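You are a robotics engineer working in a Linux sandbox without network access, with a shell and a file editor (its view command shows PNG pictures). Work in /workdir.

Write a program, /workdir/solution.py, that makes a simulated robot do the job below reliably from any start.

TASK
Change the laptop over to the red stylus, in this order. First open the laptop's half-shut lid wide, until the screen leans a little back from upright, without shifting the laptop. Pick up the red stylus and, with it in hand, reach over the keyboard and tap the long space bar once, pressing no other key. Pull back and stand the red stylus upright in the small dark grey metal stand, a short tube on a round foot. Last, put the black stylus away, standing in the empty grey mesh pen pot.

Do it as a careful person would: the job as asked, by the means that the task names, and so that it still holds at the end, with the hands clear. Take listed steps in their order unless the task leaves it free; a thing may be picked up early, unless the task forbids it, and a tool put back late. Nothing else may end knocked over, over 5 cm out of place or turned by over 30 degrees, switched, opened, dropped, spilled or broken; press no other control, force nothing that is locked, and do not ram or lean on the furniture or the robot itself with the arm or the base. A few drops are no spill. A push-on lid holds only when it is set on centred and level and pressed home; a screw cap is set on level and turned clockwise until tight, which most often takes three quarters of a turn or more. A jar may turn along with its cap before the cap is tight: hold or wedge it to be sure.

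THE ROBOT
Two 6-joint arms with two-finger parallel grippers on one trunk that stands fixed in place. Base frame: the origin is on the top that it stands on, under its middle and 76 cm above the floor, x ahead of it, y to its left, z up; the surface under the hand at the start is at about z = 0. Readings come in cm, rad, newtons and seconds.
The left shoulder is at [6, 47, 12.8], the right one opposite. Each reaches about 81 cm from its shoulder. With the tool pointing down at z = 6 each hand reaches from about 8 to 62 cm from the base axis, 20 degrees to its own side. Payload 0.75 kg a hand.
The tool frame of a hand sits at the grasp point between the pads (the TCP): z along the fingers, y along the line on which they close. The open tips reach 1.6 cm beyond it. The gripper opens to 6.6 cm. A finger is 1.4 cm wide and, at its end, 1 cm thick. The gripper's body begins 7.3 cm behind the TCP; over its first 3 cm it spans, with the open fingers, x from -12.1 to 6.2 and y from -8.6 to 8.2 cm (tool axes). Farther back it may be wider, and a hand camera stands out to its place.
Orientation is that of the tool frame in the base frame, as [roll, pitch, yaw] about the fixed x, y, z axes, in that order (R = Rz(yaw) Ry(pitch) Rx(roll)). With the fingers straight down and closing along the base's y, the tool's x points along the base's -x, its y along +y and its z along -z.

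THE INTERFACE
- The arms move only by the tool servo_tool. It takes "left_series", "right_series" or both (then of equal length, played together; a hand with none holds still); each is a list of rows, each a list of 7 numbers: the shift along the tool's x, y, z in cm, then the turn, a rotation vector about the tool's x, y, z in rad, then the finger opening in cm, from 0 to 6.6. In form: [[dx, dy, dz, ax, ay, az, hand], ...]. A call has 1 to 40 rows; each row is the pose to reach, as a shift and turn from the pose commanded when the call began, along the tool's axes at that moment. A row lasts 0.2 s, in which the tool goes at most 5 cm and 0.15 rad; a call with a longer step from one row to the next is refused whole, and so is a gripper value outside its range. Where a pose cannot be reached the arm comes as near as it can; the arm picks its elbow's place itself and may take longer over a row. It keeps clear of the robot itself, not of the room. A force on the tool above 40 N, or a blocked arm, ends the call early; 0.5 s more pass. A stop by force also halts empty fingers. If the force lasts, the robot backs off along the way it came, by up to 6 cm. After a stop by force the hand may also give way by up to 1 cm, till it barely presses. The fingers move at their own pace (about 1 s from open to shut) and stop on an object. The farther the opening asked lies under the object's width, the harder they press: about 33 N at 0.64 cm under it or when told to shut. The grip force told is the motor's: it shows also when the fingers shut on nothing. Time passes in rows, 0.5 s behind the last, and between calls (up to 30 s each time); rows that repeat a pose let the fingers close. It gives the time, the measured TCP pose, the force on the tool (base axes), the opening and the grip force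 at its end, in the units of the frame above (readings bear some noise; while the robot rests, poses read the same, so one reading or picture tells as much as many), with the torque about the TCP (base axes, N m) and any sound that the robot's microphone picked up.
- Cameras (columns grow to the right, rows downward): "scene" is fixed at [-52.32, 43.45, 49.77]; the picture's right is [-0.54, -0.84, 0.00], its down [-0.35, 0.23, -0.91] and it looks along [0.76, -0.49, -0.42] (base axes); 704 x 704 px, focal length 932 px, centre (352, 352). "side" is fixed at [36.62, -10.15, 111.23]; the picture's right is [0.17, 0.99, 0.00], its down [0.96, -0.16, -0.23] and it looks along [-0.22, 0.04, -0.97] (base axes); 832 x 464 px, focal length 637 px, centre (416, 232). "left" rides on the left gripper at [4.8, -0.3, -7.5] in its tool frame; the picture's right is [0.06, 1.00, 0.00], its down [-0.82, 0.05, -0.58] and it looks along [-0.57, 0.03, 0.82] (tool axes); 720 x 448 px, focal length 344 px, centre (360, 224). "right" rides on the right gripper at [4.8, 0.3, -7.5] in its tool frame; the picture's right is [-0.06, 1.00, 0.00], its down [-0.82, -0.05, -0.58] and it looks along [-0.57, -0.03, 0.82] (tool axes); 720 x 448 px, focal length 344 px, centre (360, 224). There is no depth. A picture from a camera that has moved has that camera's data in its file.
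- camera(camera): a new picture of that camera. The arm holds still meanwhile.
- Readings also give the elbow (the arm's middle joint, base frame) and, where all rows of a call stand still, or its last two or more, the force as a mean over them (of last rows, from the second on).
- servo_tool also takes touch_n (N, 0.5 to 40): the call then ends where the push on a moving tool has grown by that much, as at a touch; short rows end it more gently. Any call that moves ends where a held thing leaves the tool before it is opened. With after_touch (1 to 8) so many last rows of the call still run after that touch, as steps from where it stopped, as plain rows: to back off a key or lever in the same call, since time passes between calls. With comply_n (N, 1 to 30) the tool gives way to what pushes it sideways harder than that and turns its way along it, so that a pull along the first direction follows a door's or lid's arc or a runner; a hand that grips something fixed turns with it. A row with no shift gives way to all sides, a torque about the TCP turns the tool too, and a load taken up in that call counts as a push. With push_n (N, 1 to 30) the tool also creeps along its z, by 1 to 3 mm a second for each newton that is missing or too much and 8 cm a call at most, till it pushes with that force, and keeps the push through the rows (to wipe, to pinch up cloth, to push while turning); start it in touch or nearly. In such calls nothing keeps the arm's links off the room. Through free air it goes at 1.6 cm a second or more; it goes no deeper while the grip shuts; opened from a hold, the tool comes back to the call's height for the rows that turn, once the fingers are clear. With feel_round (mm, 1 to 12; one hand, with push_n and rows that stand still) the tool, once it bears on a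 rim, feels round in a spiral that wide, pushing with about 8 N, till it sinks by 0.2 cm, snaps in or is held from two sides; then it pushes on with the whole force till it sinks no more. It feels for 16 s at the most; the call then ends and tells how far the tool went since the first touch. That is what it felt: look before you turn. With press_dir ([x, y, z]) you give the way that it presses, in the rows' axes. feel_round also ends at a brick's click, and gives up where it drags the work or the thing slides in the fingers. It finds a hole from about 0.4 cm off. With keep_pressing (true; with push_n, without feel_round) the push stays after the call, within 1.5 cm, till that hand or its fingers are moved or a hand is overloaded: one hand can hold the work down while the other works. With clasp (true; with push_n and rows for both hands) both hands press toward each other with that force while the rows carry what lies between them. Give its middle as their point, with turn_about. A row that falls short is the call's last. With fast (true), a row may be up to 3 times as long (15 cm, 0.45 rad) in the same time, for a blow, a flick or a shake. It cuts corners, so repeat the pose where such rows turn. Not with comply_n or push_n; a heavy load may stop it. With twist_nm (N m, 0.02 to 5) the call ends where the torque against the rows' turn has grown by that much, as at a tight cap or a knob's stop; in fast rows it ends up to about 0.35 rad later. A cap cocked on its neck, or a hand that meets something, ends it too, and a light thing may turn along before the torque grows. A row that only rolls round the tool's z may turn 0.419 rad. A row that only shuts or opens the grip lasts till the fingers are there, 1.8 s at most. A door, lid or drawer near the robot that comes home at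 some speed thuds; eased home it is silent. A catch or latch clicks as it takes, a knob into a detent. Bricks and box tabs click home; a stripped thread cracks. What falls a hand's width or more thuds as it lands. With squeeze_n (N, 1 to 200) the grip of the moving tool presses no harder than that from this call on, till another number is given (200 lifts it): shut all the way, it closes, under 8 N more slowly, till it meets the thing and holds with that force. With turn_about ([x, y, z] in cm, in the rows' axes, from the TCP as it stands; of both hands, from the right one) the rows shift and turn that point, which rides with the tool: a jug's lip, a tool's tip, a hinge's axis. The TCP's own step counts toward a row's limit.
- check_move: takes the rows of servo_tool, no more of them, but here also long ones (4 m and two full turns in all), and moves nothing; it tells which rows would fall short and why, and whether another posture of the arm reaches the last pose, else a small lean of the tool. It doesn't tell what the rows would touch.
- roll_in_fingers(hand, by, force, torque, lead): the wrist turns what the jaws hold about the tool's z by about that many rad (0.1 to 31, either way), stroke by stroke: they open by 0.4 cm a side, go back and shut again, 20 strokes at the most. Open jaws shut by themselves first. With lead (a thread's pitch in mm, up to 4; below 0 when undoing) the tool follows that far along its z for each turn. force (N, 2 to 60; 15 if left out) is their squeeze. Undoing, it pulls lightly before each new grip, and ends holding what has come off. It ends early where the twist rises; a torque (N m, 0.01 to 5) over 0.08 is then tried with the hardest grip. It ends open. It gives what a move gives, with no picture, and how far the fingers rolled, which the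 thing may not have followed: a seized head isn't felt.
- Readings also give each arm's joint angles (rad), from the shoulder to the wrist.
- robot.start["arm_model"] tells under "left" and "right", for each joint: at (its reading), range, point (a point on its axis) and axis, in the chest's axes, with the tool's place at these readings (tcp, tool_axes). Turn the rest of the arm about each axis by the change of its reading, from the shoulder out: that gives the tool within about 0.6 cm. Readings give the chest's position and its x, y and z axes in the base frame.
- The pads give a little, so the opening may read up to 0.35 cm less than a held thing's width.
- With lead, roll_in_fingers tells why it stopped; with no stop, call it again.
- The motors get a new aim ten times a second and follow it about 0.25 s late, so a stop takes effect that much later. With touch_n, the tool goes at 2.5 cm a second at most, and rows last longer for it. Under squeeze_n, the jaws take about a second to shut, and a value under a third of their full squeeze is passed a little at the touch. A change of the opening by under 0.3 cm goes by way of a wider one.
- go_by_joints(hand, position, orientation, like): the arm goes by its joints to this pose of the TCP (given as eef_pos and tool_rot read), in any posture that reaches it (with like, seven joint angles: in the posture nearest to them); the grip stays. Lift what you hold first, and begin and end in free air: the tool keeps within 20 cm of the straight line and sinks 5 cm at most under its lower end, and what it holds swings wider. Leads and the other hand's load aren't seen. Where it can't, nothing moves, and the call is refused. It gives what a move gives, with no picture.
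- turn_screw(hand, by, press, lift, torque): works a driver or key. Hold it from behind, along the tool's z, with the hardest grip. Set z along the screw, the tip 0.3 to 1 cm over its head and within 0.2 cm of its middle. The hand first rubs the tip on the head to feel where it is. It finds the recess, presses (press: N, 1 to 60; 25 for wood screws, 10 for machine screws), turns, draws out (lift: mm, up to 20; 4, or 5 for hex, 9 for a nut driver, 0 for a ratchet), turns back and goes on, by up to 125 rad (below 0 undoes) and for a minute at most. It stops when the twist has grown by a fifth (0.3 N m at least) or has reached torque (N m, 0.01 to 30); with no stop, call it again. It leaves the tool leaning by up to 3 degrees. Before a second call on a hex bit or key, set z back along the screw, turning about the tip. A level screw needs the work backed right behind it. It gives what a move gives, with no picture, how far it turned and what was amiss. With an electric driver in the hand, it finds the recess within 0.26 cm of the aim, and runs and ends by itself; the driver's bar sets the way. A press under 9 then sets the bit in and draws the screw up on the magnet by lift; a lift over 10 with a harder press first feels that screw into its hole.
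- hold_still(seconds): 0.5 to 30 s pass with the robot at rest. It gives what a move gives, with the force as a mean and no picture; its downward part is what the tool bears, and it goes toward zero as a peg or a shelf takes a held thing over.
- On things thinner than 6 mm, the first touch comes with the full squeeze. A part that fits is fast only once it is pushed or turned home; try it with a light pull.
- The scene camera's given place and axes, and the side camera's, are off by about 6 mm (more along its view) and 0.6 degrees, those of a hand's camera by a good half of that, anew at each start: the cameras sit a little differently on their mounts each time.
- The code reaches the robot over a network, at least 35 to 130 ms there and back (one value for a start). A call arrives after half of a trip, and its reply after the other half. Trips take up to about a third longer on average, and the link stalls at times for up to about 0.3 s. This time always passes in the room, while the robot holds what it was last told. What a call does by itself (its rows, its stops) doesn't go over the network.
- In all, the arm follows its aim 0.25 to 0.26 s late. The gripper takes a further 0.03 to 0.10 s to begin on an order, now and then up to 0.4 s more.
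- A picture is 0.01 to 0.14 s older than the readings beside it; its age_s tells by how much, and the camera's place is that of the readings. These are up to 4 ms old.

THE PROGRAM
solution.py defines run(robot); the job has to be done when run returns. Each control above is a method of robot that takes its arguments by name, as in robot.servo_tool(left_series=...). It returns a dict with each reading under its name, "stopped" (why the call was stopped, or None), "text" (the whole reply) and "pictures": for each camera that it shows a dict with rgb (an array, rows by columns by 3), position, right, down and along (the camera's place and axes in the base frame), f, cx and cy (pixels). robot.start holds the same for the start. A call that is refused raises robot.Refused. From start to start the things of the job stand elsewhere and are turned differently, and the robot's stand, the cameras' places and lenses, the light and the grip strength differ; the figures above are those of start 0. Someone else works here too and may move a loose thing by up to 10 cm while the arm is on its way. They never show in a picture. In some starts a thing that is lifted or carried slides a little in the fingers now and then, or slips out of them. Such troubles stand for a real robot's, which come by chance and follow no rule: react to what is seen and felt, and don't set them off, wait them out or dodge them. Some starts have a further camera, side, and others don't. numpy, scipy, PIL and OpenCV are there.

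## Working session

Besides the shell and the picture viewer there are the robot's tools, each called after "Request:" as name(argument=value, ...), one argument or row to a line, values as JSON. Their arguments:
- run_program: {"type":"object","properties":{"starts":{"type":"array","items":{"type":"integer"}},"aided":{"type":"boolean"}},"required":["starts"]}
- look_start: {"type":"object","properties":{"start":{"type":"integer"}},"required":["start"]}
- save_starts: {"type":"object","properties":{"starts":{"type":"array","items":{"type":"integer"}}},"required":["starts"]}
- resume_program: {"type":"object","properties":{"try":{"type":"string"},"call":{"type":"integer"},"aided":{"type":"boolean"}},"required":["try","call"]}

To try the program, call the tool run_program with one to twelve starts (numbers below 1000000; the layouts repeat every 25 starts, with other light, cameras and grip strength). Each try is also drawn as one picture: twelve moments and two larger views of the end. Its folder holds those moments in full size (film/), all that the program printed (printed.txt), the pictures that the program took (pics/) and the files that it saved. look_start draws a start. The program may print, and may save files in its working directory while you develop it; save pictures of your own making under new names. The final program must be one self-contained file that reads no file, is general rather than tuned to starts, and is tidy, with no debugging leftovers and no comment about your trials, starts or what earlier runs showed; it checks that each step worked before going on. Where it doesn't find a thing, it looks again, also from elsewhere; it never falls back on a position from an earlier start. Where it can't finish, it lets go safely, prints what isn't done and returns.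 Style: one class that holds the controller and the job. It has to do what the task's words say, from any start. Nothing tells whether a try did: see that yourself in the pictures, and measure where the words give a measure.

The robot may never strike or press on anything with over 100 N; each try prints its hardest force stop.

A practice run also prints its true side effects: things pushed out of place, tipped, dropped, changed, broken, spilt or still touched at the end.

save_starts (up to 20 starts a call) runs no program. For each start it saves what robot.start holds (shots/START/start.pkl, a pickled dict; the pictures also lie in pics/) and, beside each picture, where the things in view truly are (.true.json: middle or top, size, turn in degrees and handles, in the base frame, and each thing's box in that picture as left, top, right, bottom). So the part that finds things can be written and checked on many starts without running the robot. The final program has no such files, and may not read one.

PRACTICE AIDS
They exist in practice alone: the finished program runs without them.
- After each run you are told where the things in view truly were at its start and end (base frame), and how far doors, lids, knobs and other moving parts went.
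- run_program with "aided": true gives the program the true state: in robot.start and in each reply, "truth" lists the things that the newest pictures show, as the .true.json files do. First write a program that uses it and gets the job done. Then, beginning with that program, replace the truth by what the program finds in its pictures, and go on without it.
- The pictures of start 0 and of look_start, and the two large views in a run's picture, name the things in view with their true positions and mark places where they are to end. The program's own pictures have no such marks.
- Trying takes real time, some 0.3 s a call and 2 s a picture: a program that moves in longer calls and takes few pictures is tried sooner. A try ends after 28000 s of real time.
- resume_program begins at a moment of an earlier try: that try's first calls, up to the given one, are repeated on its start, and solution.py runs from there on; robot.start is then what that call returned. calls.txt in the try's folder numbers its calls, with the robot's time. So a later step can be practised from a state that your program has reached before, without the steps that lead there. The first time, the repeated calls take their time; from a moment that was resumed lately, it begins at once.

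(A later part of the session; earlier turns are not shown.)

```bash
cd /workdir && cat src/30_things.py
```

```text
    # ------------------------------------------------------------------ finding things

    @staticmethod
    def stylus_outline(places, camera):
        """Points on the outline of lying styluses (middle and heading of the tip), and their outward normals."""
        pose = lying(places, BARREL)
        axis = pose[:, None, :3, 0]
        spine = carry(pose, np.outer(STYLUS / 2 - np.r_[np.linspace(CONE + 0.2, CLIP - 0.2, 8), 0.22, STYLUS], X))
        ray = unit(spine - camera)
        side = unit(np.cross(axis, ray))
        ahead = np.cross(ray, side)
        butt = spine[:, 9:] + BARREL * np.cross(axis, side[:, 9:]) * -np.sign((ray[:, 9:] * axis).sum(-1, keepdims=True))
        across = np.linspace(-1, 1, 3)[:, None] * side[:, 8:9]
        points = [spine[:, :8] + BARREL * side[:, :8], spine[:, :8] - BARREL * side[:, :8],
                  spine[:, 8:9] + 0.22 * ahead[:, 8:9] + 0.03 * across, butt + 0.2 * across]
        normals = [side[:, :8], -side[:, :8], ahead[:, 8:9] + 0 * across, -ahead[:, 9:] + 0 * across]
        return np.concatenate(points, 1), np.concatenate(normals, 1)

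    @staticmethod
    def can_outline(radius, foot, top):
        """The outline of an upright can: its foot on the near side, its top on the far side."""
        def outline(places, camera):
            normals = turn(Z, np.linspace(0, 2 * np.pi, 32, endpoint=False)) @ X
            points = lying(places)[:, None, :3, 3] + radius * normals
            far = ((points - camera) * normals).sum(-1, keepdims=True) > 0
            return points + np.where(far, top, foot) * Z, np.broadcast_to(normals, points.shape)
        return outline

    @staticmethod
    def edge_outline(poses, edges):
        """The outline made of straight edges (one end, other end, outward normal) in the frames poses(places)."""
        marks = np.vstack([np.linspace(a, b, 8) for a, b, _ in edges])
        normals = np.repeat([normal for _, _, normal in edges], 8, 0)

        def outline(places, _):
            pose = poses(places)
            return carry(pose, marks), normals @ np.swapaxes(pose[:, :3, :3], 1, 2)
        return outline

    def shape(self, name):
        """The outlines of a thing, each with the colour measure that is higher inside it."""
        if name == "laptop":
            (x, y, _), ((front, _), (back, wide)) = DECK, KEYBOARD
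            deck = [edge for k in (1, -1) for edge in (((-x, 4 * k, 0.4), (-x, (y - 2) * k, 0.4), -X),
                                                       ((2 - x, y * k, 0.6), (1, y * k, 0.7), k * Y))]
            keys = [edge for k in (1, -1) for edge in (((front, k, 1.05), (front, (wide - 1) * k, 1.05), -X),
                                                       ((0, wide * k, 1.1), (back - 2, wide * k, 1.3), k * Y))]
            return [(self.edge_outline(lying, deck), "grey"), (self.edge_outline(lying, keys), "shade")]
        if name == "stand":
            foot, mouth = self.can_outline(STAND_FOOT, 0, 0.35), STAND_HEIGHT - 0.1
            return [(foot, "grey"), (foot, "dark"), (self.can_outline(STAND_HOLE, mouth, mouth), "shade")]
        if name == "pot":
            return [(self.can_outline(POT_RADIUS, 0, POT_HEIGHT), "grey")]
        return [(self.stylus_outline, "dark"), (self.stylus_outline, "grey")]

    def contrast(self, views, shape, places, reach):
        """For each place, the steps of the colour measures across the outlines and the share in view, summed over views."""
        total = count = np.zeros(len(places))
        for view, (outline, measure) in itertools.product(views, shape):
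            camera = view["pose"][:3, 3]
            points, normals = outline(places, camera)
            distance = np.linalg.norm(points - camera, axis=-1)
            pixels = self.project(view, points)
            step = unit(self.project(view, points + 0.05 * normals) - pixels)
            step *= np.maximum(reach * view["lens"][0, 0] / distance, 1.3)[..., None]
            pixels = np.array([pixels - step, pixels + step])
            seen = (self.sample(view["free"], pixels) > 0.99).all(0) * np.minimum(25 / distance, 1) ** 2
            inside, outside = self.sample(view[measure.strip("|")], pixels)
            rise = inside - outside if measure in view else abs(inside - outside)
            total, count = total + (seen * rise).mean(-1), count + seen.mean(-1)
        return total / len(shape), count / len(shape)

    def climb(self, score, guess, spread, rounds=9):
        """The parameters near a guess with the highest score; score is also told how fine the search has got."""
        guess, spread = np.array(guess, float), np.array(spread, float)
        for fine in np.linspace(0, 1, rounds):
            tries = guess + spread * self.random.normal(size=(120, len(guess)))
            tries[0] = guess
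            best = tries[np.argsort(-score(tries, fine))[:12]]
            guess, spread = best.mean(0), 0.25 * spread + best.std(0)
        return guess

    def fit(self, views, shape, guess, spread):
        """Fits a shape to the views that show most of it; gives its place and its mean contrast, from 0 to 1."""
        shown = [self.contrast([view], shape, np.array([guess]), 0.2)[1][0] for view in views]
        views = [views[i] for i in np.argsort(shown)[::-1][:7] if shown[i] > 0]
        place = self.climb(lambda tries, fine: self.contrast(views, shape, tries, 0.4 * 0.25 ** fine)[0], guess, spread)
        total, count = self.contrast(views, shape, place[None], 0.2)
        return place, total[0] / max(count[0], 0.25)

    def footprints(self, views, measure, cell, area=AREA, height=0.4):
        """Map of the table with the least value of a measure that any view shows; NaN where none shows it."""
        grid = self.table_grid(cell, height, area)
        least = np.full(grid.shape[:2], np.nan, np.float32)
        for view in views:
            pixels, camera = self.project(view, grid), view["pose"][:3, 3]
            seen = (self.sample(view["free"], pixels) > 0.99) & (np.linalg.norm(grid - camera, axis=-1) < 3 * camera[2])
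            least = np.fmin(least, np.where(seen, self.sample(view[measure], pixels), np.nan))
        return grid, least

    def spots(self, views, measure, area, half, corner, band, headings):
        """Places whose footprint is most like a rounded rectangle with bare table around it, best first."""
        cell = band / 3
        grid, least = self.footprints(views, measure, cell, area)
        fixed = self.fixed_distance(grid)
        image = np.nan_to_num(least - 0.5) * (fixed > 0)
        span = int((np.hypot(*half) + band) / cell) + 2
        offsets = np.stack(np.mgrid[-span:span + 1, -span:span + 1], -1) * cell
        scores = []
        for heading in headings:
            out = abs(offsets @ turn(Z, heading)[:2, :2]) - half + corner
            gap = np.linalg.norm(np.maximum(out, 0), axis=-1) + np.minimum(out.max(-1), 0) - corner
            inner, outer = (gap < 0) & (gap > -3 * band), (gap > cell / 2) & (gap < cell / 2 + band)
            scores.append(cv2.filter2D(image, -1, inner / inner.sum() - outer / outer.sum(), borderType=cv2.BORDER_CONSTANT))
        best = np.max(scores, 0) * (fixed > min(half))
        peaks = np.argwhere((best == ndimage.maximum_filter(best, span)) & (best > 0.25))
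        peaks = sorted(map(tuple, peaks), key=lambda peak: -best[peak])[:4]
        self.peaks=[best[p] for p in peaks]
        return [np.r_[grid[peak][:2], headings[np.argmax([s[peak] for s in scores])]] for peak in peaks]

    def value(self, views, measure, points):
        """The median of a measure that the views show at points; NaN if they don't show them."""
        seen = []
        for view in views:
            pixels = self.project(view, points)
            seen.extend(self.sample(view[measure], pixels)[self.sample(view["free"], pixels) > 0.99])
        return np.median(seen) if len(seen) > len(points) / 2 else np.nan

    def stylus_spots(self, name, views, area):
        """Places of thin, long things with a dark barrel of the right colour, turned so that the light cap is behind."""
        for spot in self.spots(views, "either", area, (STYLUS / 2, BARREL), 0, 0.6, np.radians(np.arange(0, 180, 4))):
            rear, middle, front = (carry(lying(spot, BARREL), np.outer(np.linspace(a, b, 7), X))
                                   for a, b in ((-4.2, -3.0), (-1.5, 1.5), (3.0, 4.2)))
            step = self.value(views, "shade", front) - self.value(views, "shade", rear)
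            if (abs(step) > 0.1 and self.value(views, "dark", middle) > 0.6
                    and (self.value(views, "red", middle) > 0.5) == (name == "red")):
                yield spot + [0, 0, np.pi * (step < 0)]

    def find(self, name, views, near=None):
        """Looks for a thing in the views, all over the table or near a place; tells whether it is found."""
        area = AREA if near is None else np.add.outer(near[:2], (-19, 19))
        if name == "laptop":
            spots = self.spots(views, "grey", area, DECK[:2], 1, 1.5, np.radians(np.arange(-45, 46, 3)))[:1]
        elif name in ("stand", "pot"):
            measure, radius = ("either", STAND_FOOT) if name == "stand" else ("grey", POT_RADIUS)
            spots = [spot[:2] for spot in self.spots(views, measure, area, (radius, radius), radius, 0.9, [0.0])]
        else:
            spots = self.stylus_spots(name, views, area)
        spots = list(spots)
        if near is not None and not any(np.linalg.norm(spot[:2] - near[:2]) < 0.7 for spot in spots):
            spots.append(near)
        self.found = found = [self.fit(views, self.shape(name), spot, [0.3, 0.3, 0.03][:len(spot)]) for spot in spots]
        place, quality = max(found, key=lambda pair: pair[1], default=(None, 0))
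        if quality > CLEAR_ENOUGH[name]:
            self.place[name] = place
        return quality > CLEAR_ENOUGH[name]

    def measure_lid(self, views, measure):
        """Takes the lid's angle from the edges that the views show; tells whether they are clear enough."""
        top, side = LID - 0.1, DECK[1] - 0.1
        edges = [((6, side * k, 0), (top - 1.5, side * k, 0), k * Y) for k in (1, -1)]
        edges.append(((top, 2 - side, 0), (top, side - 2, 0), X))
        shape = [(self.edge_outline(lambda angles: lid_pose(self.place["laptop"], angles[:, 0]), edges), measure)]
        angles = np.radians(np.arange(10, 140, 0.5))[:, None]
        total, count = self.contrast(views, shape, angles, 0.3)
        angle, quality = self.fit(views, shape, angles[np.argmax(total / (count + 0.25))], [0.01])
        self.found = quality
        if quality > CLEAR_ENOUGH["lid"]:
            self.lid = angle[0]
        return quality > CLEAR_ENOUGH["lid"]

    def measure_held(self, view):
        """Takes how the stylus lies between the fingers from the ends and width of its barrel; tells if that is clear."""
        pivot = carry(np.linalg.inv(view["held"]), PAD[None])[0, 0] * X

        def slid(changes):
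            along, across, pitch, yaw = changes.T
            rot = turn(Y, pitch) @ turn(Z, yaw)
            return view["held"] @ frame(rot, pivot + np.outer(across, Z) + (along - pivot[0])[:, None] * rot[..., 0])

        arc = BARREL * turn(X, np.linspace(-0.9, 0.9, 8)) @ Z
        sides = [(np.linspace(-a * X, -b * X, 4) + k * BARREL * Y, k * Y)
                 for a, b in ((CONE + 0.2, CONE + 1.5), (CAP - 0.9, CAP - 0.1)) for k in (1, -1)]
        parts = [(arc - CONE * X, X), (arc - CAP * X, -X)] + sides
        marks = np.vstack([points for points, _ in parts])
        normals = np.vstack([np.tile(normal, (len(points), 1)) for points, normal in parts])

        def outline(changes, _):
            poses = view["tool"] @ slid(changes)
            return carry(poses, marks), normals @ np.swapaxes(poses[:, :3, :3], 1, 2)

        shape = [(outline, "dark"), (outline, "red" if self.carried == "red" else "shade")]
        whole = [dict(view, free=np.full_like(view["free"], 255))]

        def score(changes, fine):
            strain = ((changes / [4, 0.5, 0.8, 0.1]) ** 2).sum(1)
            return self.contrast(whole, shape, changes, 0.15 * 0.4 ** fine)[0] - 0.05 * strain

        grid = choices(np.arange(-3, 3, 0.1), [0], np.arange(-0.6, 0.6, 0.025), [0]).T
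        change = self.climb(score, grid[np.argmax(score(grid, 0))], [0.08, 0.08, 0.02, 0.01], rounds=12)[None]
        self.dbg = change[0], outline(change, 0)[0][0]
        self.found = quality = self.contrast(whole, shape, change, 0.1)[0][0]
        if quality > CLEAR_ENOUGH["held"]:
            view["held"] = self.held[view["hand"]] = slid(change)[0]
            self.prepare(view)
        return quality > CLEAR_ENOUGH["held"]

    def fixed_distance(self, points):
        """Distance from the robot's own fixed parts."""
        gaps = [rod_distance(points, a, b) - radius for a, b, radius in POLE]
        gaps += [can_distance(points, self.shoulder[hand], *size) for hand in HANDS for size in ARM_FOOT]
        return np.min(gaps, 0)

    def map_clutter(self, views):
        """Distances to all else that stands on the table: the space over its footprints through which no wood shows."""
        grid, least = self.footprints(views, "grey", 0.5)
        self.clutter = None
        known = np.min([self.fixed_distance(grid), *self.thing_distances(grid).values()], 0) < 1.2
        known |= can_distance(grid, self.place["pot"], POT_RADIUS, 1) < 0
        covered = ndimage.binary_opening((np.nan_to_num(least, nan=1) > 0.6) & ~known, np.ones((3, 3)))
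        cells = covered[::2, ::2] | covered[1::2, 1::2]
        columns = grid[::2, ::2][cells][:, None] * [1, 1, 0] + 0.25 + np.outer(np.arange(CLUTTER_HEIGHT), Z)
        # What stands freely is not much taller than it is wide.
        width = 2 * ndimage.maximum_filter(ndimage.distance_transform_edt(cells), 9)[cells]
        solid = np.arange(CLUTTER_HEIGHT) < 1.2 * width[:, None]
        for view in views:
            pixels = self.project(view, columns)
            bare = cv2.erode((view["either"] < 75) * view["free"], np.ones((3, 3)))
            solid &= self.sample(bare, pixels) < 0.99
        space = np.zeros(cells.shape + (CLUTTER_HEIGHT + 12,), bool)
        space[cells, :CLUTTER_HEIGHT] = np.cumprod(solid, 1)
        self.clutter = ndimage.distance_transform_edt(~space) - 0.7

    def thing_distances(self, points):
        """Distances of points from each thing whose place is known."""
        if not self.place:
            return {"unknown": points[..., 2] - np.where(points[..., 0] > 22, 15, 10)}
        gaps = {}
        for name, place in self.place.items():
            if name == "laptop":
                gaps[name] = box_distance(points, lying(place), -DECK, DECK + [0, 0.8, 0.2])
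                gaps["lid"] = box_distance(points, lid_pose(place, self.lid), [0, -DECK[1], 0], [LID, DECK[1], 0.6])
            elif name == "stand":
                gaps[name] = np.minimum(can_distance(points, place, STAND_FOOT, 1.0),
                                        can_distance(points, place, STAND_TUBE, STAND_HEIGHT))
            elif name == "pot":
                wall = abs(np.linalg.norm(points[..., :2] - place, axis=-1) - POT_RADIUS + 0.1)
                gaps[name] = np.hypot(wall, np.maximum(points[..., 2] - POT_HEIGHT, 0)) - 0.15
            else:
                gaps[name] = rod_distance(points, *carry(lying(place, BARREL), np.outer([-0.5, 0.5], STYLUS * X))) - BARREL
        if self.missing:
            gaps["missing"] = can_distance(points, self.place[self.missing], 14, POT_HEIGHT)
        for name, holder in self.stowed.items():
            gaps[name] = can_distance(points, self.place[holder], 1.3 if holder == "stand" else 5.0, STYLUS + 1)
        if self.clutter is not None:
            cells = np.moveaxis(points - np.r_[AREA[:, 0], 0] - 0.25, -1, 0)
            gaps["clutter"] = ndimage.map_coordinates(self.clutter, cells, order=1, mode="nearest")
        return gaps

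    def look_at(self, target, distance, liking, hands=HANDS):
        """A view of a point from that far. Of the directions of sight that can be had, the best liked is taken."""
        heading, tilt = choices(HEADINGS[::2], np.radians([-60, -40, -20, 0, 20]))
        plans = []
        for hand in hands:
            loaded = self.held[hand] is not None
            sight = unit(np.array([-0.2, 0.4, 1] if loaded else [-0.4, 0, 1]))
            tools = tool_pose(np.zeros(3), heading, tilt)
            tools = shifted(tools, target - carry(tools, (self.mount[hand][:3, 3] + distance * sight)[None])[:, 0])
            rating, postures = self.rate(hand, np.stack([tools, tools], 1), WIDE, self.held[hand], margin=2.5)
            effort = abs(postures - self.joints(hand)).max(-1) + 2 * loaded
            worth = np.where(rating > 0, liking(tools[:, :3, :3] @ sight) + 0.3 * rating - 0.1 * effort, -np.inf)
            plans.append((worth.max(), hand, postures[worth.argmax()]))
        worth, hand, posture = max(plans, key=lambda plan: plan[0])
        if worth == -np.inf:
            return []
        self.travel(hand, posture)
        if self.held[hand] is None:
            self.grip(hand, WIDE)
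        return [self.look(hand)]

    def search(self, name):
        """Finds a thing that isn't where it was: from several sides of that place, then all over the table."""
        near, views, self.missing = self.place[name], [], name
        target = np.r_[near[:2], 0]

        def fresh(sights):
            earlier = [sights @ unit(target - view["pose"][:3, 3]) for view in views]
            return -2 * sights[:, 2] - 3 * np.max(earlier, 0) if earlier else -2 * sights[:, 2]

        for distance in (32, 36, 42):
            views += self.look_at(target, distance + 8 * (name == "laptop"), fresh)
            if len(views) > 1 and self.find(name, views, near):
                break
        else:
            for hand in HANDS:
                if self.held[hand] is None:
                    self.grip(hand, WIDE)
                views += self.sweep(hand)
            if not self.find(name, views):
                raise RuntimeError(f"the {WORDS[name]} can't be found")
        self.missing = None
```

```bash
cd /workdir && cat src/40_job.py; cat build.sh; cat dev/common.py dev/t_log.py dev/fake.py dev/show.py dev/truth.py
```

```text
    # ------------------------------------------------------------------ ways to do each step

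    def lid_paths(self, first, last, heading, pitch, side):
        """Shut fingers go under the lid's top edge, push it along its arc from one angle to another and draw back."""
        laptop = self.place["laptop"]
        rot = tool_pose(np.zeros(3), laptop[2] + heading, np.pi / 2 - pitch)[..., :3, :3]
        poses = []
        for angle in np.r_[first - 0.09, np.linspace(first - 0.03, last, 13)]:
            lid = lid_pose(laptop, angle)
            lead = (FINGER_END @ np.swapaxes(rot, -1, -2) @ lid[:3, 2]).max(-1) - rot @ FINGER_END.mean(0) @ lid[:3, 2]
            spot = carry(lid, (LID - 2.2) * X + np.outer(side, Y) + np.outer(LID_FACE - lead, Z))
            poses.append(frame(rot, spot - rot @ FINGER_END.mean(0)))
        back = -rot[..., 2]
        return np.stack([shifted(poses[0], 6 * back)] + poses + [shifted(poses[-1], 6 * back)], 1)

    @staticmethod
    def table_paths(places, held):
        """From where the hand's camera shows a place, down to where the held stylus lies there, and up again."""
        tool = lying_stylus(places) @ np.linalg.inv(held)
        tool = shifted(tool, np.maximum(0.05 - carry(tool, FINGER_END)[..., 2].min(-1), 0)[..., None] * Z)
        ahead = lying(places)[..., :3, 0]
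        eye = shifted(tool, 8 * Z + (0.9 * ahead * (tool[..., :3, 2] * ahead).sum(-1, keepdims=True)) * -15)
        return np.stack([eye, shifted(tool, 3 * Z), tool, shifted(tool, 7 * Z)], -3)

    @staticmethod
    def upright_paths(tip, over, heading, dip, side, held):
        """From where the hand's camera shows the goal beside the stylus, to a height over it, down and back out."""
        tool = stylus_pose(tip, heading, dip) @ np.linalg.inv(held)
        above = shifted(tool, (over - tip[..., 2:]) * Z)
        eye = shifted(above, (turn(Z, heading) @ (12 * X + 6 * side[:, None] * Y)[..., None])[..., 0] + 3 * Z)
        return np.stack([eye, shifted(above, 2 * Z), above, tool, shifted(tool, -7 * tool[..., :3, 2])], -3)

    def tap_ways(self, held):
        heading, dip = choices(HEADINGS, np.radians([90, 80, 70]))
        bar = carry(lying(self.place["laptop"]), SPACE_BAR[None])
        paths = self.upright_paths(bar, bar[0, 2] + 1.5, heading, dip, 0 * dip, held)
        return paths, -0.8 * abs(dip - np.radians(80)), ("laptop", "table")

    def stand_ways(self, held):
        heading, side, depth = choices(HEADINGS, [-1, 1], [1.2, 2.0, 2.8])
        tip = np.r_[self.place["stand"], 0] + np.outer(depth, Z)
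        paths = self.upright_paths(tip, STAND_HEIGHT + 1, heading, np.full_like(depth, np.pi / 2), side, held)
        return paths, -0.15 * depth, ("stand", "table")

    def pot_ways(self, held):
        heading, dip, ahead, depth = choices(HEADINGS[::2], np.radians([80, 70, 60]), [-1, 0, 1], [0.9, 1.7, 2.6, 3.6])
        tip = np.r_[self.place["pot"], 0] + (turn(Z, heading) @ X) * ahead[:, None] + np.outer(depth, Z)
        return self.upright_paths(tip, POT_HEIGHT + 1.5, heading, dip, 1 + 0 * dip, held), -0.3 * depth, ("table",)

    def best_way(self, hand, ways, held):
        """Rating, liking, number and first posture of the best of the ways to use a held stylus."""
        paths, liking, touching = ways(held)
        rating, postures = self.rate(hand, paths, LOOSE, held, touching)
        best = np.argmax(np.where(rating > 0, np.sqrt(abs(rating)) + liking, -9))
        return rating[best], liking[best], best, postures[best]

    def best_grasp(self, name, places, uses, ease=1.0):
        """Of all ways to take a stylus at one of the places, the best for its uses: hand, grasp, place, posture."""
        plans = []
        for hand, tilt in itertools.product(HANDS, TILTS):
            held = grasp(tilt)
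            worth = -0.5 * abs(tilt - TILTS[0])
            rating, postures = self.rate(hand, self.table_paths(places, held), AJAR, None, ("table", name))
            if rating.max() <= 0:
                continue
            for ways in uses:
                safety, liking, _, _ = self.best_way(hand, ways, held)
                if safety < 0.1:
                    break
                worth += 3 + np.sqrt(safety) + liking
            merit = np.where(rating > 0, np.sqrt(abs(rating)) + ease, -9)
            plans.append((worth + merit.max(), hand, held, places[merit.argmax()], postures[merit.argmax()]))
        if not plans:
            raise RuntimeError(f"no hand can take the {WORDS[name]}")
        return max(plans, key=lambda plan: plan[0])[1:]

    # ------------------------------------------------------------------ handling a stylus

    def withdraw(self):
        """Takes the hand back out of where it was working."""
        if self.way_out:
            (hand, pose), self.way_out = self.way_out, None
            self.glide(hand, pose)

    def still_there(self, name, views):
        """Finds a thing anew in fresh views, or else searches for it; tells whether it has stayed near its place."""
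        before = self.place[name]
        if not self.find(name, views, before):
            self.withdraw()
            self.search(name)
            return False
        change = (lying(self.place[name]) - lying(before))[:3]
        return np.linalg.norm(change[:, 3]) < 2 and abs(change[:, :3]).max() < 0.2

    def pick(self, name, uses):
        """Takes up a stylus, unless it has been moved meanwhile."""
        hand, held, _, posture = self.best_grasp(name, self.place[name][None], uses)
        self.grip(hand, WIDE)
        self.travel(hand, posture)
        if not self.still_there(name, [self.look(hand)]):
            return
        _, above, down, up = self.table_paths(self.place[name], held)
        self.grip(hand, AJAR)
        self.way_out = hand, up
        if not (self.settle(hand, above, within=0.15) and self.settle(hand, down, within=0.06)):
            raise RuntimeError(f"the fingers didn't get down to the {WORDS[name]}")
        self.grip(hand, 0)
        if not 0.5 < self.state[hand + "_width"] < 1.3:
            self.grip(hand, AJAR)
            self.missing = name
            raise RuntimeError(f"the fingers missed the {WORDS[name]}")
        self.held[hand], self.carried = held, name
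        del self.place[name]
        self.withdraw()
        self.measure_held(self.look(hand))

    def lay(self, hand, uses):
        """Lays the held stylus on a clear part of the table from which it can be taken for its uses."""
        name, held = self.carried, self.held[hand]
        places = choices(np.arange(10, 35, 4), np.arange(-32, 33, 4), HEADINGS[::3]).T
        spine = carry(lying(places, BARREL), np.outer(np.linspace(-0.5, 0.5, 5), STYLUS * X))
        room = np.min([self.fixed_distance(spine), *self.thing_distances(spine).values()], (0, 2))
        places, room = places[room > 2.5], room[room > 2.5]
        rating, postures = self.rate(hand, self.table_paths(places, held), AJAR, held, ("table",))
        able = np.flatnonzero(rating > 0.5 * rating.max())
        if not len(able):
            raise RuntimeError(f"there is no place to lay the {WORDS[name]}")
        ease = np.sqrt(rating[able]) + 0.1 * np.minimum(room[able], 7)
        place = self.best_grasp(name, places[able], uses, ease)[2]
        self.travel(hand, postures[(places == place).all(1)][0])
        self.measure_held(self.look(hand))
        _, above, down, up = self.table_paths(place, self.held[hand])
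        self.way_out = hand, up
        self.settle(hand, above, within=0.2)
        self.settle(hand, down, within=0.1)
        self.grip(hand, AJAR)
        self.unload(hand)
        self.withdraw()

    def take(self, name, *uses):
        """Gets a stylus into a hand that can do the first of the uses, by way of the table if need be."""
        for _ in range(8):
            hand = next((hand for hand in HANDS if self.held[hand] is not None), None)
            if hand is None:
                self.pick(name, uses)
            elif self.carried == name and self.best_way(hand, uses[0], self.held[hand])[0] > 0:
                return hand
            else:
                self.lay(hand, uses if self.carried == name else ())
        raise RuntimeError(f"the {WORDS[name]} can't be held in a way that serves")

    def bring(self, name, goal, ways, *later):
        """Brings a stylus over its goal, looking at both on the way. Gives the hand and its last three poses."""
        for _ in range(5):
            hand = self.take(name, ways, *later)
            _, _, best, posture = self.best_way(hand, ways, self.held[hand])
            self.travel(hand, posture)
            views = []
            for _ in range(2):
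                views.append(self.look(hand))
                if not self.measure_held(views[-1]):
                    self.withdraw()
                    self.lay(hand, (ways, *later))
                    break
                if not self.still_there(goal, views[-1:]):
                    break
                self.find(goal, views, self.place[goal])
                paths, _, touching = ways(self.held[hand])
                if self.rate(hand, paths[best, None, 1:], LOOSE, self.held[hand], touching, margin=0.1)[0] <= 0:
                    break
                if not self.way_out:
                    self.glide(hand, paths[best, 1], step=1.5)
                self.way_out = hand, paths[best, 1]
                if not self.settle(hand, paths[best, 2], self.held[hand][:3, 3]):
                    break
            else:
                return hand, paths[best, 2:]
            self.withdraw()
        raise RuntimeError(f"the {WORDS[name]} can't be brought to the {WORDS[goal]}")

    def stow(self, name, holder, ways):
        """Lowers a stylus into a holder, lets go of it and sees that it stands there."""
        hand, (above, down, out) = self.bring(name, holder, ways)
        tip = self.held[hand][:3, 3]
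        for share in np.linspace(0, 1, 5)[1:]:
            pose = above + share * (down - above)
            stopped = self.glide(hand, pose, step=0.4, free=False)["stopped"]
            if stopped or self.miss(hand, pose, tip)[2] < -0.6:
                raise RuntimeError(f"the {WORDS[name]} didn't go into the {WORDS[holder]}")
        self.grip(hand, LOOSE if holder == "pot" else AJAR)
        self.held[hand] = self.carried = None
        self.stowed[name], self.way_out = holder, (hand, out)
        self.withdraw()
        self.grip(hand, WIDE)
        self.look(hand)
        self.look_at(np.r_[self.place[holder], 7], 24, lambda sights: -abs(sights[:, 2] + 0.8), [hand])

    # ------------------------------------------------------------------ the steps

    def find_things(self):
        self.survey()
        found = [name for name in WORDS if self.find(name, self.views)]
        if len(found) < len(WORDS) or not self.measure_lid(self.views, "|shade|"):
            raise RuntimeError("not all things can be found")
        self.map_clutter(self.views)

    def open_lid(self):
        """Pushes the lid up along its arc, then measures its angle from the side."""
        options = choices(np.radians([0, -15, 15, -30, 30]), np.radians([8, 2]), [0, -4, 4])
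        paths, first = self.lid_paths(self.lid, OPEN, *options), self.lid
        self.lid = OPEN
        plans = [(hand, *self.rate(hand, paths, 0, None, ("lid",))) for hand in HANDS]
        self.lid = first
        hand, rating, postures = max(plans, key=lambda plan: plan[1].max())
        best = rating.argmax()
        if rating[best] <= 0:
            raise RuntimeError("no hand can reach the lid")
        self.grip(hand, 0)
        self.travel(hand, postures[best])
        self.look(hand)
        self.settle(hand, paths[best, 0], within=0.2)
        for part in np.array_split(paths[best, 1:-1], 4):
            self.way_out = hand, shifted(part[-1], -6 * part[-1, :3, 2])
            if self.glide(hand, *part, free=False)["stopped"]:
                break
        self.lid = OPEN
        self.withdraw()
        side = lying(self.place["laptop"]) @ frame(pos=(HINGE[0] + 1, np.sign(self.shoulder[hand][1]) * 12, 8))
        views = []
        for swing in (0.3, 0.7):
            wanted = side[:3, :3] @ unit(np.array([swing, -np.sign(self.shoulder[hand][1]), -0.9]))
            views += self.look_at(side[:3, 3], 30, lambda sights: 5 * sights @ wanted, [hand])
        if not self.measure_lid(views, "shade") or abs(self.lid - OPEN) > OPEN_WITHIN:
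            raise RuntimeError("the lid isn't seen to be wide open")

    def tap_space_bar(self):
        """One short stroke down and up; a deeper one follows only if the key wasn't heard."""
        for depth in (0.45, 0.75, 1.1):
            if self.tapped:
                break
            hand, (above, down, _) = self.bring("red", "laptop", self.tap_ways, self.stand_ways)
            pressed = shifted(down, -depth * Z)
            try:
                self.glide(hand, pressed, pressed, above, step=(0.3, 1, 1.5), free=False)
            finally:
                self.tapped = "click" in str(self.state["heard"])
            self.withdraw()
        if not self.tapped:
            raise RuntimeError("the space bar wasn't heard")

    def recover(self):
        """Gets clear after a mishap and finds again what has gone astray."""
        self.withdraw()
        if self.missing:
            self.search(self.missing)

    def let_go(self):
        """Lays down what is still held and takes both hands out of the way."""
        self.missing = None
        for hand in HANDS:
            for action in (self.withdraw, lambda: self.held[hand] is None or self.lay(hand, ()), lambda: self.park(hand)):
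                try:
                    action()
                except (RuntimeError, self.robot.Refused) as trouble:
                    print(f"While clearing up: {trouble}.")

    def run(self):
        steps = {"find the things": self.find_things,
                 "open the lid": self.open_lid,
                 "tap the space bar": self.tap_space_bar,
                 "stand the red stylus in the stand": lambda: self.stow("red", "stand", self.stand_ways),
                 "put the black stylus in the pen pot": lambda: self.stow("black", "pot", self.pot_ways)}
        mishaps = 0
        while steps and mishaps < 6:
            words, step = next(iter(steps.items()))
            try:
                self.recover()
                step()
                del steps[words]
                mishaps = 0
            except (RuntimeError, self.robot.Refused) as trouble:
                print(f"Trying to {words}: {trouble}.")
                mishaps += 1
        self.let_go()
        print("Not done: " + "; ".join(steps) + "." if steps else "All steps are done.")


def run(robot):
    StylusJob(robot).run()
#!/bin/bash
cd /workdir; cat src/*.py > dev/main.py; cat dev/main.py $@ > solution.py; python3 -c "import ast;ast.parse(open('solution.py').read())"


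import pickle,time
np.set_printoptions(precision=2,suppress=True,linewidth=170)
def dump(job, name='views.pkl', views=None):
    pickle.dump(dict(start={k:v for k,v in job.robot.start.items() if k!='pictures'},errors=job.errors,mount=job.mount,
        place=job.place,clutter=job.clutter,slack=job.slack,aim=job.aim,
        views=[{k:v[k] for k in ('hand','q','width','held','rgb','lens','read','tag','truth') if k in v} for v in (job.views if views is None else views)]),open(name,'wb'))


def run(robot):
    import sys,traceback
    job=StylusJob(robot);V=[];f=open('log.txt','w');depth=[0];t0=time.time()
    def L(*a): print('%4.0f'%job.state.get('clock',0),' '*depth[0],*a,file=f,flush=True)
    def short(a):
        if isinstance(a,str): return a
        if isinstance(a,(bool,np.bool_)) or a is None: return str(a)
        if callable(a): return getattr(a,'__name__','f')
        if isinstance(a,(float,np.floating)): return '%.2f'%a
        if isinstance(a,np.ndarray) and a.size<=6: return str(a)
        if isinstance(a,list) and a and isinstance(a[0],dict): return 'v'+','.join(str(x.get('n','')) for x in a[:4])
        if isinstance(a,dict): return 'v%s'%a.get('n','')
        return '.'
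    def wrap(name,post=None,pre=True):
        fn=getattr(job,name)
        def w(*a,**k):
            if pre: L(name,*map(short,a))
            depth[0]+=1
            try: r=fn(*a,**k)
            except Exception as e:
                depth[0]-=1
                if not getattr(e,'seen',0): e.seen=1;L('!!',name,repr(e)[:200])
                raise
            depth[0]-=1
            if post:
                m=post(r,*a,**k)
                if m is not None: L(name,*map(short,a),'->',m)
            return r
        setattr(job,name,w)
    def truth():
        T=job.state.get('truth') or []
        T=T.get('things',[]) if isinstance(T,dict) else T
        return [t for t in T if t['name'] in('stylus','stylus stand','pens')]
    def looked(v,h):
        v['n']=len(V);v['tag']='%d %s'%(len(V),sys._getframe(2).f_code.co_name);v['truth']=truth();V.append(v)
    wrap('look',looked,False)
    for n in('survey','open_lid','pick','lay','bring','stow','search','let_go','tap_space_bar'): wrap(n)
    def q(): return [round(float(x[1]),2) for x in sorted(job.found,key=lambda x:-x[1])[:2]]
    wrap('find',lambda r,n,*a:f'{r} {job.place.get(n)} {q()}',False)
    wrap('measure_lid',lambda r,*a:f'{r} {np.degrees(job.lid or 0):.1f} q{job.found:.2f}',False)
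    wrap('measure_held',lambda r,v:f'{r} {job.dbg[0]*[1,1,57,57]} q{job.found:.2f}',False)
    wrap('best_grasp',lambda r,*a:f'{r[0]} tilt {np.degrees(np.arcsin(r[1][2,0])):.0f} {r[2]}',False)
    wrap('settle',lambda r,h,p,pt=(0,0,0),**k:None if r else f'FAILED {job.miss(h,p,pt)}',False)
    def noted(r,*a):
        if r.get('stopped') or r.get('heard'): return f"stopped {r.get('stopped')} heard {r.get('heard')}"
    wrap('note',noted,False)
    bw=job.best_way
    def best_way(*a):
        r=bw(*a)
        if sys._getframe(1).f_code.co_name=='bring': L('way',a[0],short(a[1]),'%.2f %.2f'%r[:2],r[3])
        return r
    job.best_way=best_way
    try: job.run()
    except Exception: L(traceback.format_exc());raise
    finally:
        L('real %.0f'%(time.time()-t0));dump(job,'steps.pkl',V)
import sys;sys.path.insert(0,'/workdir/dev')
from main import *
import pickle,time
np.set_printoptions(precision=2,suppress=True,linewidth=170)
class Fake:
    class Refused(Exception): pass
    def __init__(s,start): s.start=start;s.st=dict(start);s.n=0
    def go_by_joints(s,hand,position,orientation,like):
        s.st[hand+'_joint angles']=like;s.n+=1;return dict(s.st,stopped=None)
def load(path):
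    d=pickle.load(open(path,'rb'));job=StylusJob(Fake(d['start']));job.errors=d['errors'];job.mount=d['mount']
    for v in d['views']:
        v['rgb']=v.get('rgb',v.get('sharp'));v.update(job.measures(v['rgb']));job.prepare(v)
    job.views=d['views'];job.extra=d
    return job
from fake import *
from mont import mont
job=load(sys.argv[1]);tags=sys.argv[4:]
vs=[v for v in job.views if not tags or v.get('tag') in tags]
mont([np.ascontiguousarray(v['rgb'][...,::-1]) for v in vs],'/tmp/a.png',int(sys.argv[2]),int(sys.argv[3]),[v.get('tag','') for v in vs])
import json,glob,numpy as np
T={0:[(15.1,8.8,-160),(9.6,26.5,-135),(21.6,-3.0),(38,-28.2),(40,10)],1:[(15.9,.5,-138),(15.8,16.8,-135),(16.7,-14.6),(46.1,-13.1),(45,10)],5:[(14.4,6.4,-79),(23.3,29.5,-98),(24.1,-26.9),(44.8,-29.2),(40,5)],7:[(14.2,-8.7,21),(13.1,10.2,125),(24.6,-19),(35.9,-20.5),(40,5)],9:[(12,9.5,64),(16.8,38.5,21),(9.4,-10.2),(34.6,-13.6),(40,15)],12:[(14.4,-3.4,30),(4.3,27.6,94),(21.7,-11.5),(21.2,-29),(35,10)],17:[(18.4,1.1,33),(20,20.6,72),(29.1,-8),(49.3,-25.2),(50,10)],19:[(28.2,.2,98),(24,19.3,68),(15.8,-4.5),(32.1,-23.7),(45,5)]}
N=['red','black','stand','pot','laptop']
def truth(s):
    d={}
    for n,t in zip(N,T[s]):
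        t=np.array(t,float)
        if n=='laptop': t=np.r_[t,np.radians(5)]
        elif len(t)==3: t[2]=np.radians(t[2]+180)
        d[n]=t
    return d
def err(p,t):
    e=np.array(p)-t
    if len(e)==3: e[2]=np.degrees((e[2]+np.pi)%(2*np.pi)-np.pi)
    return e
```

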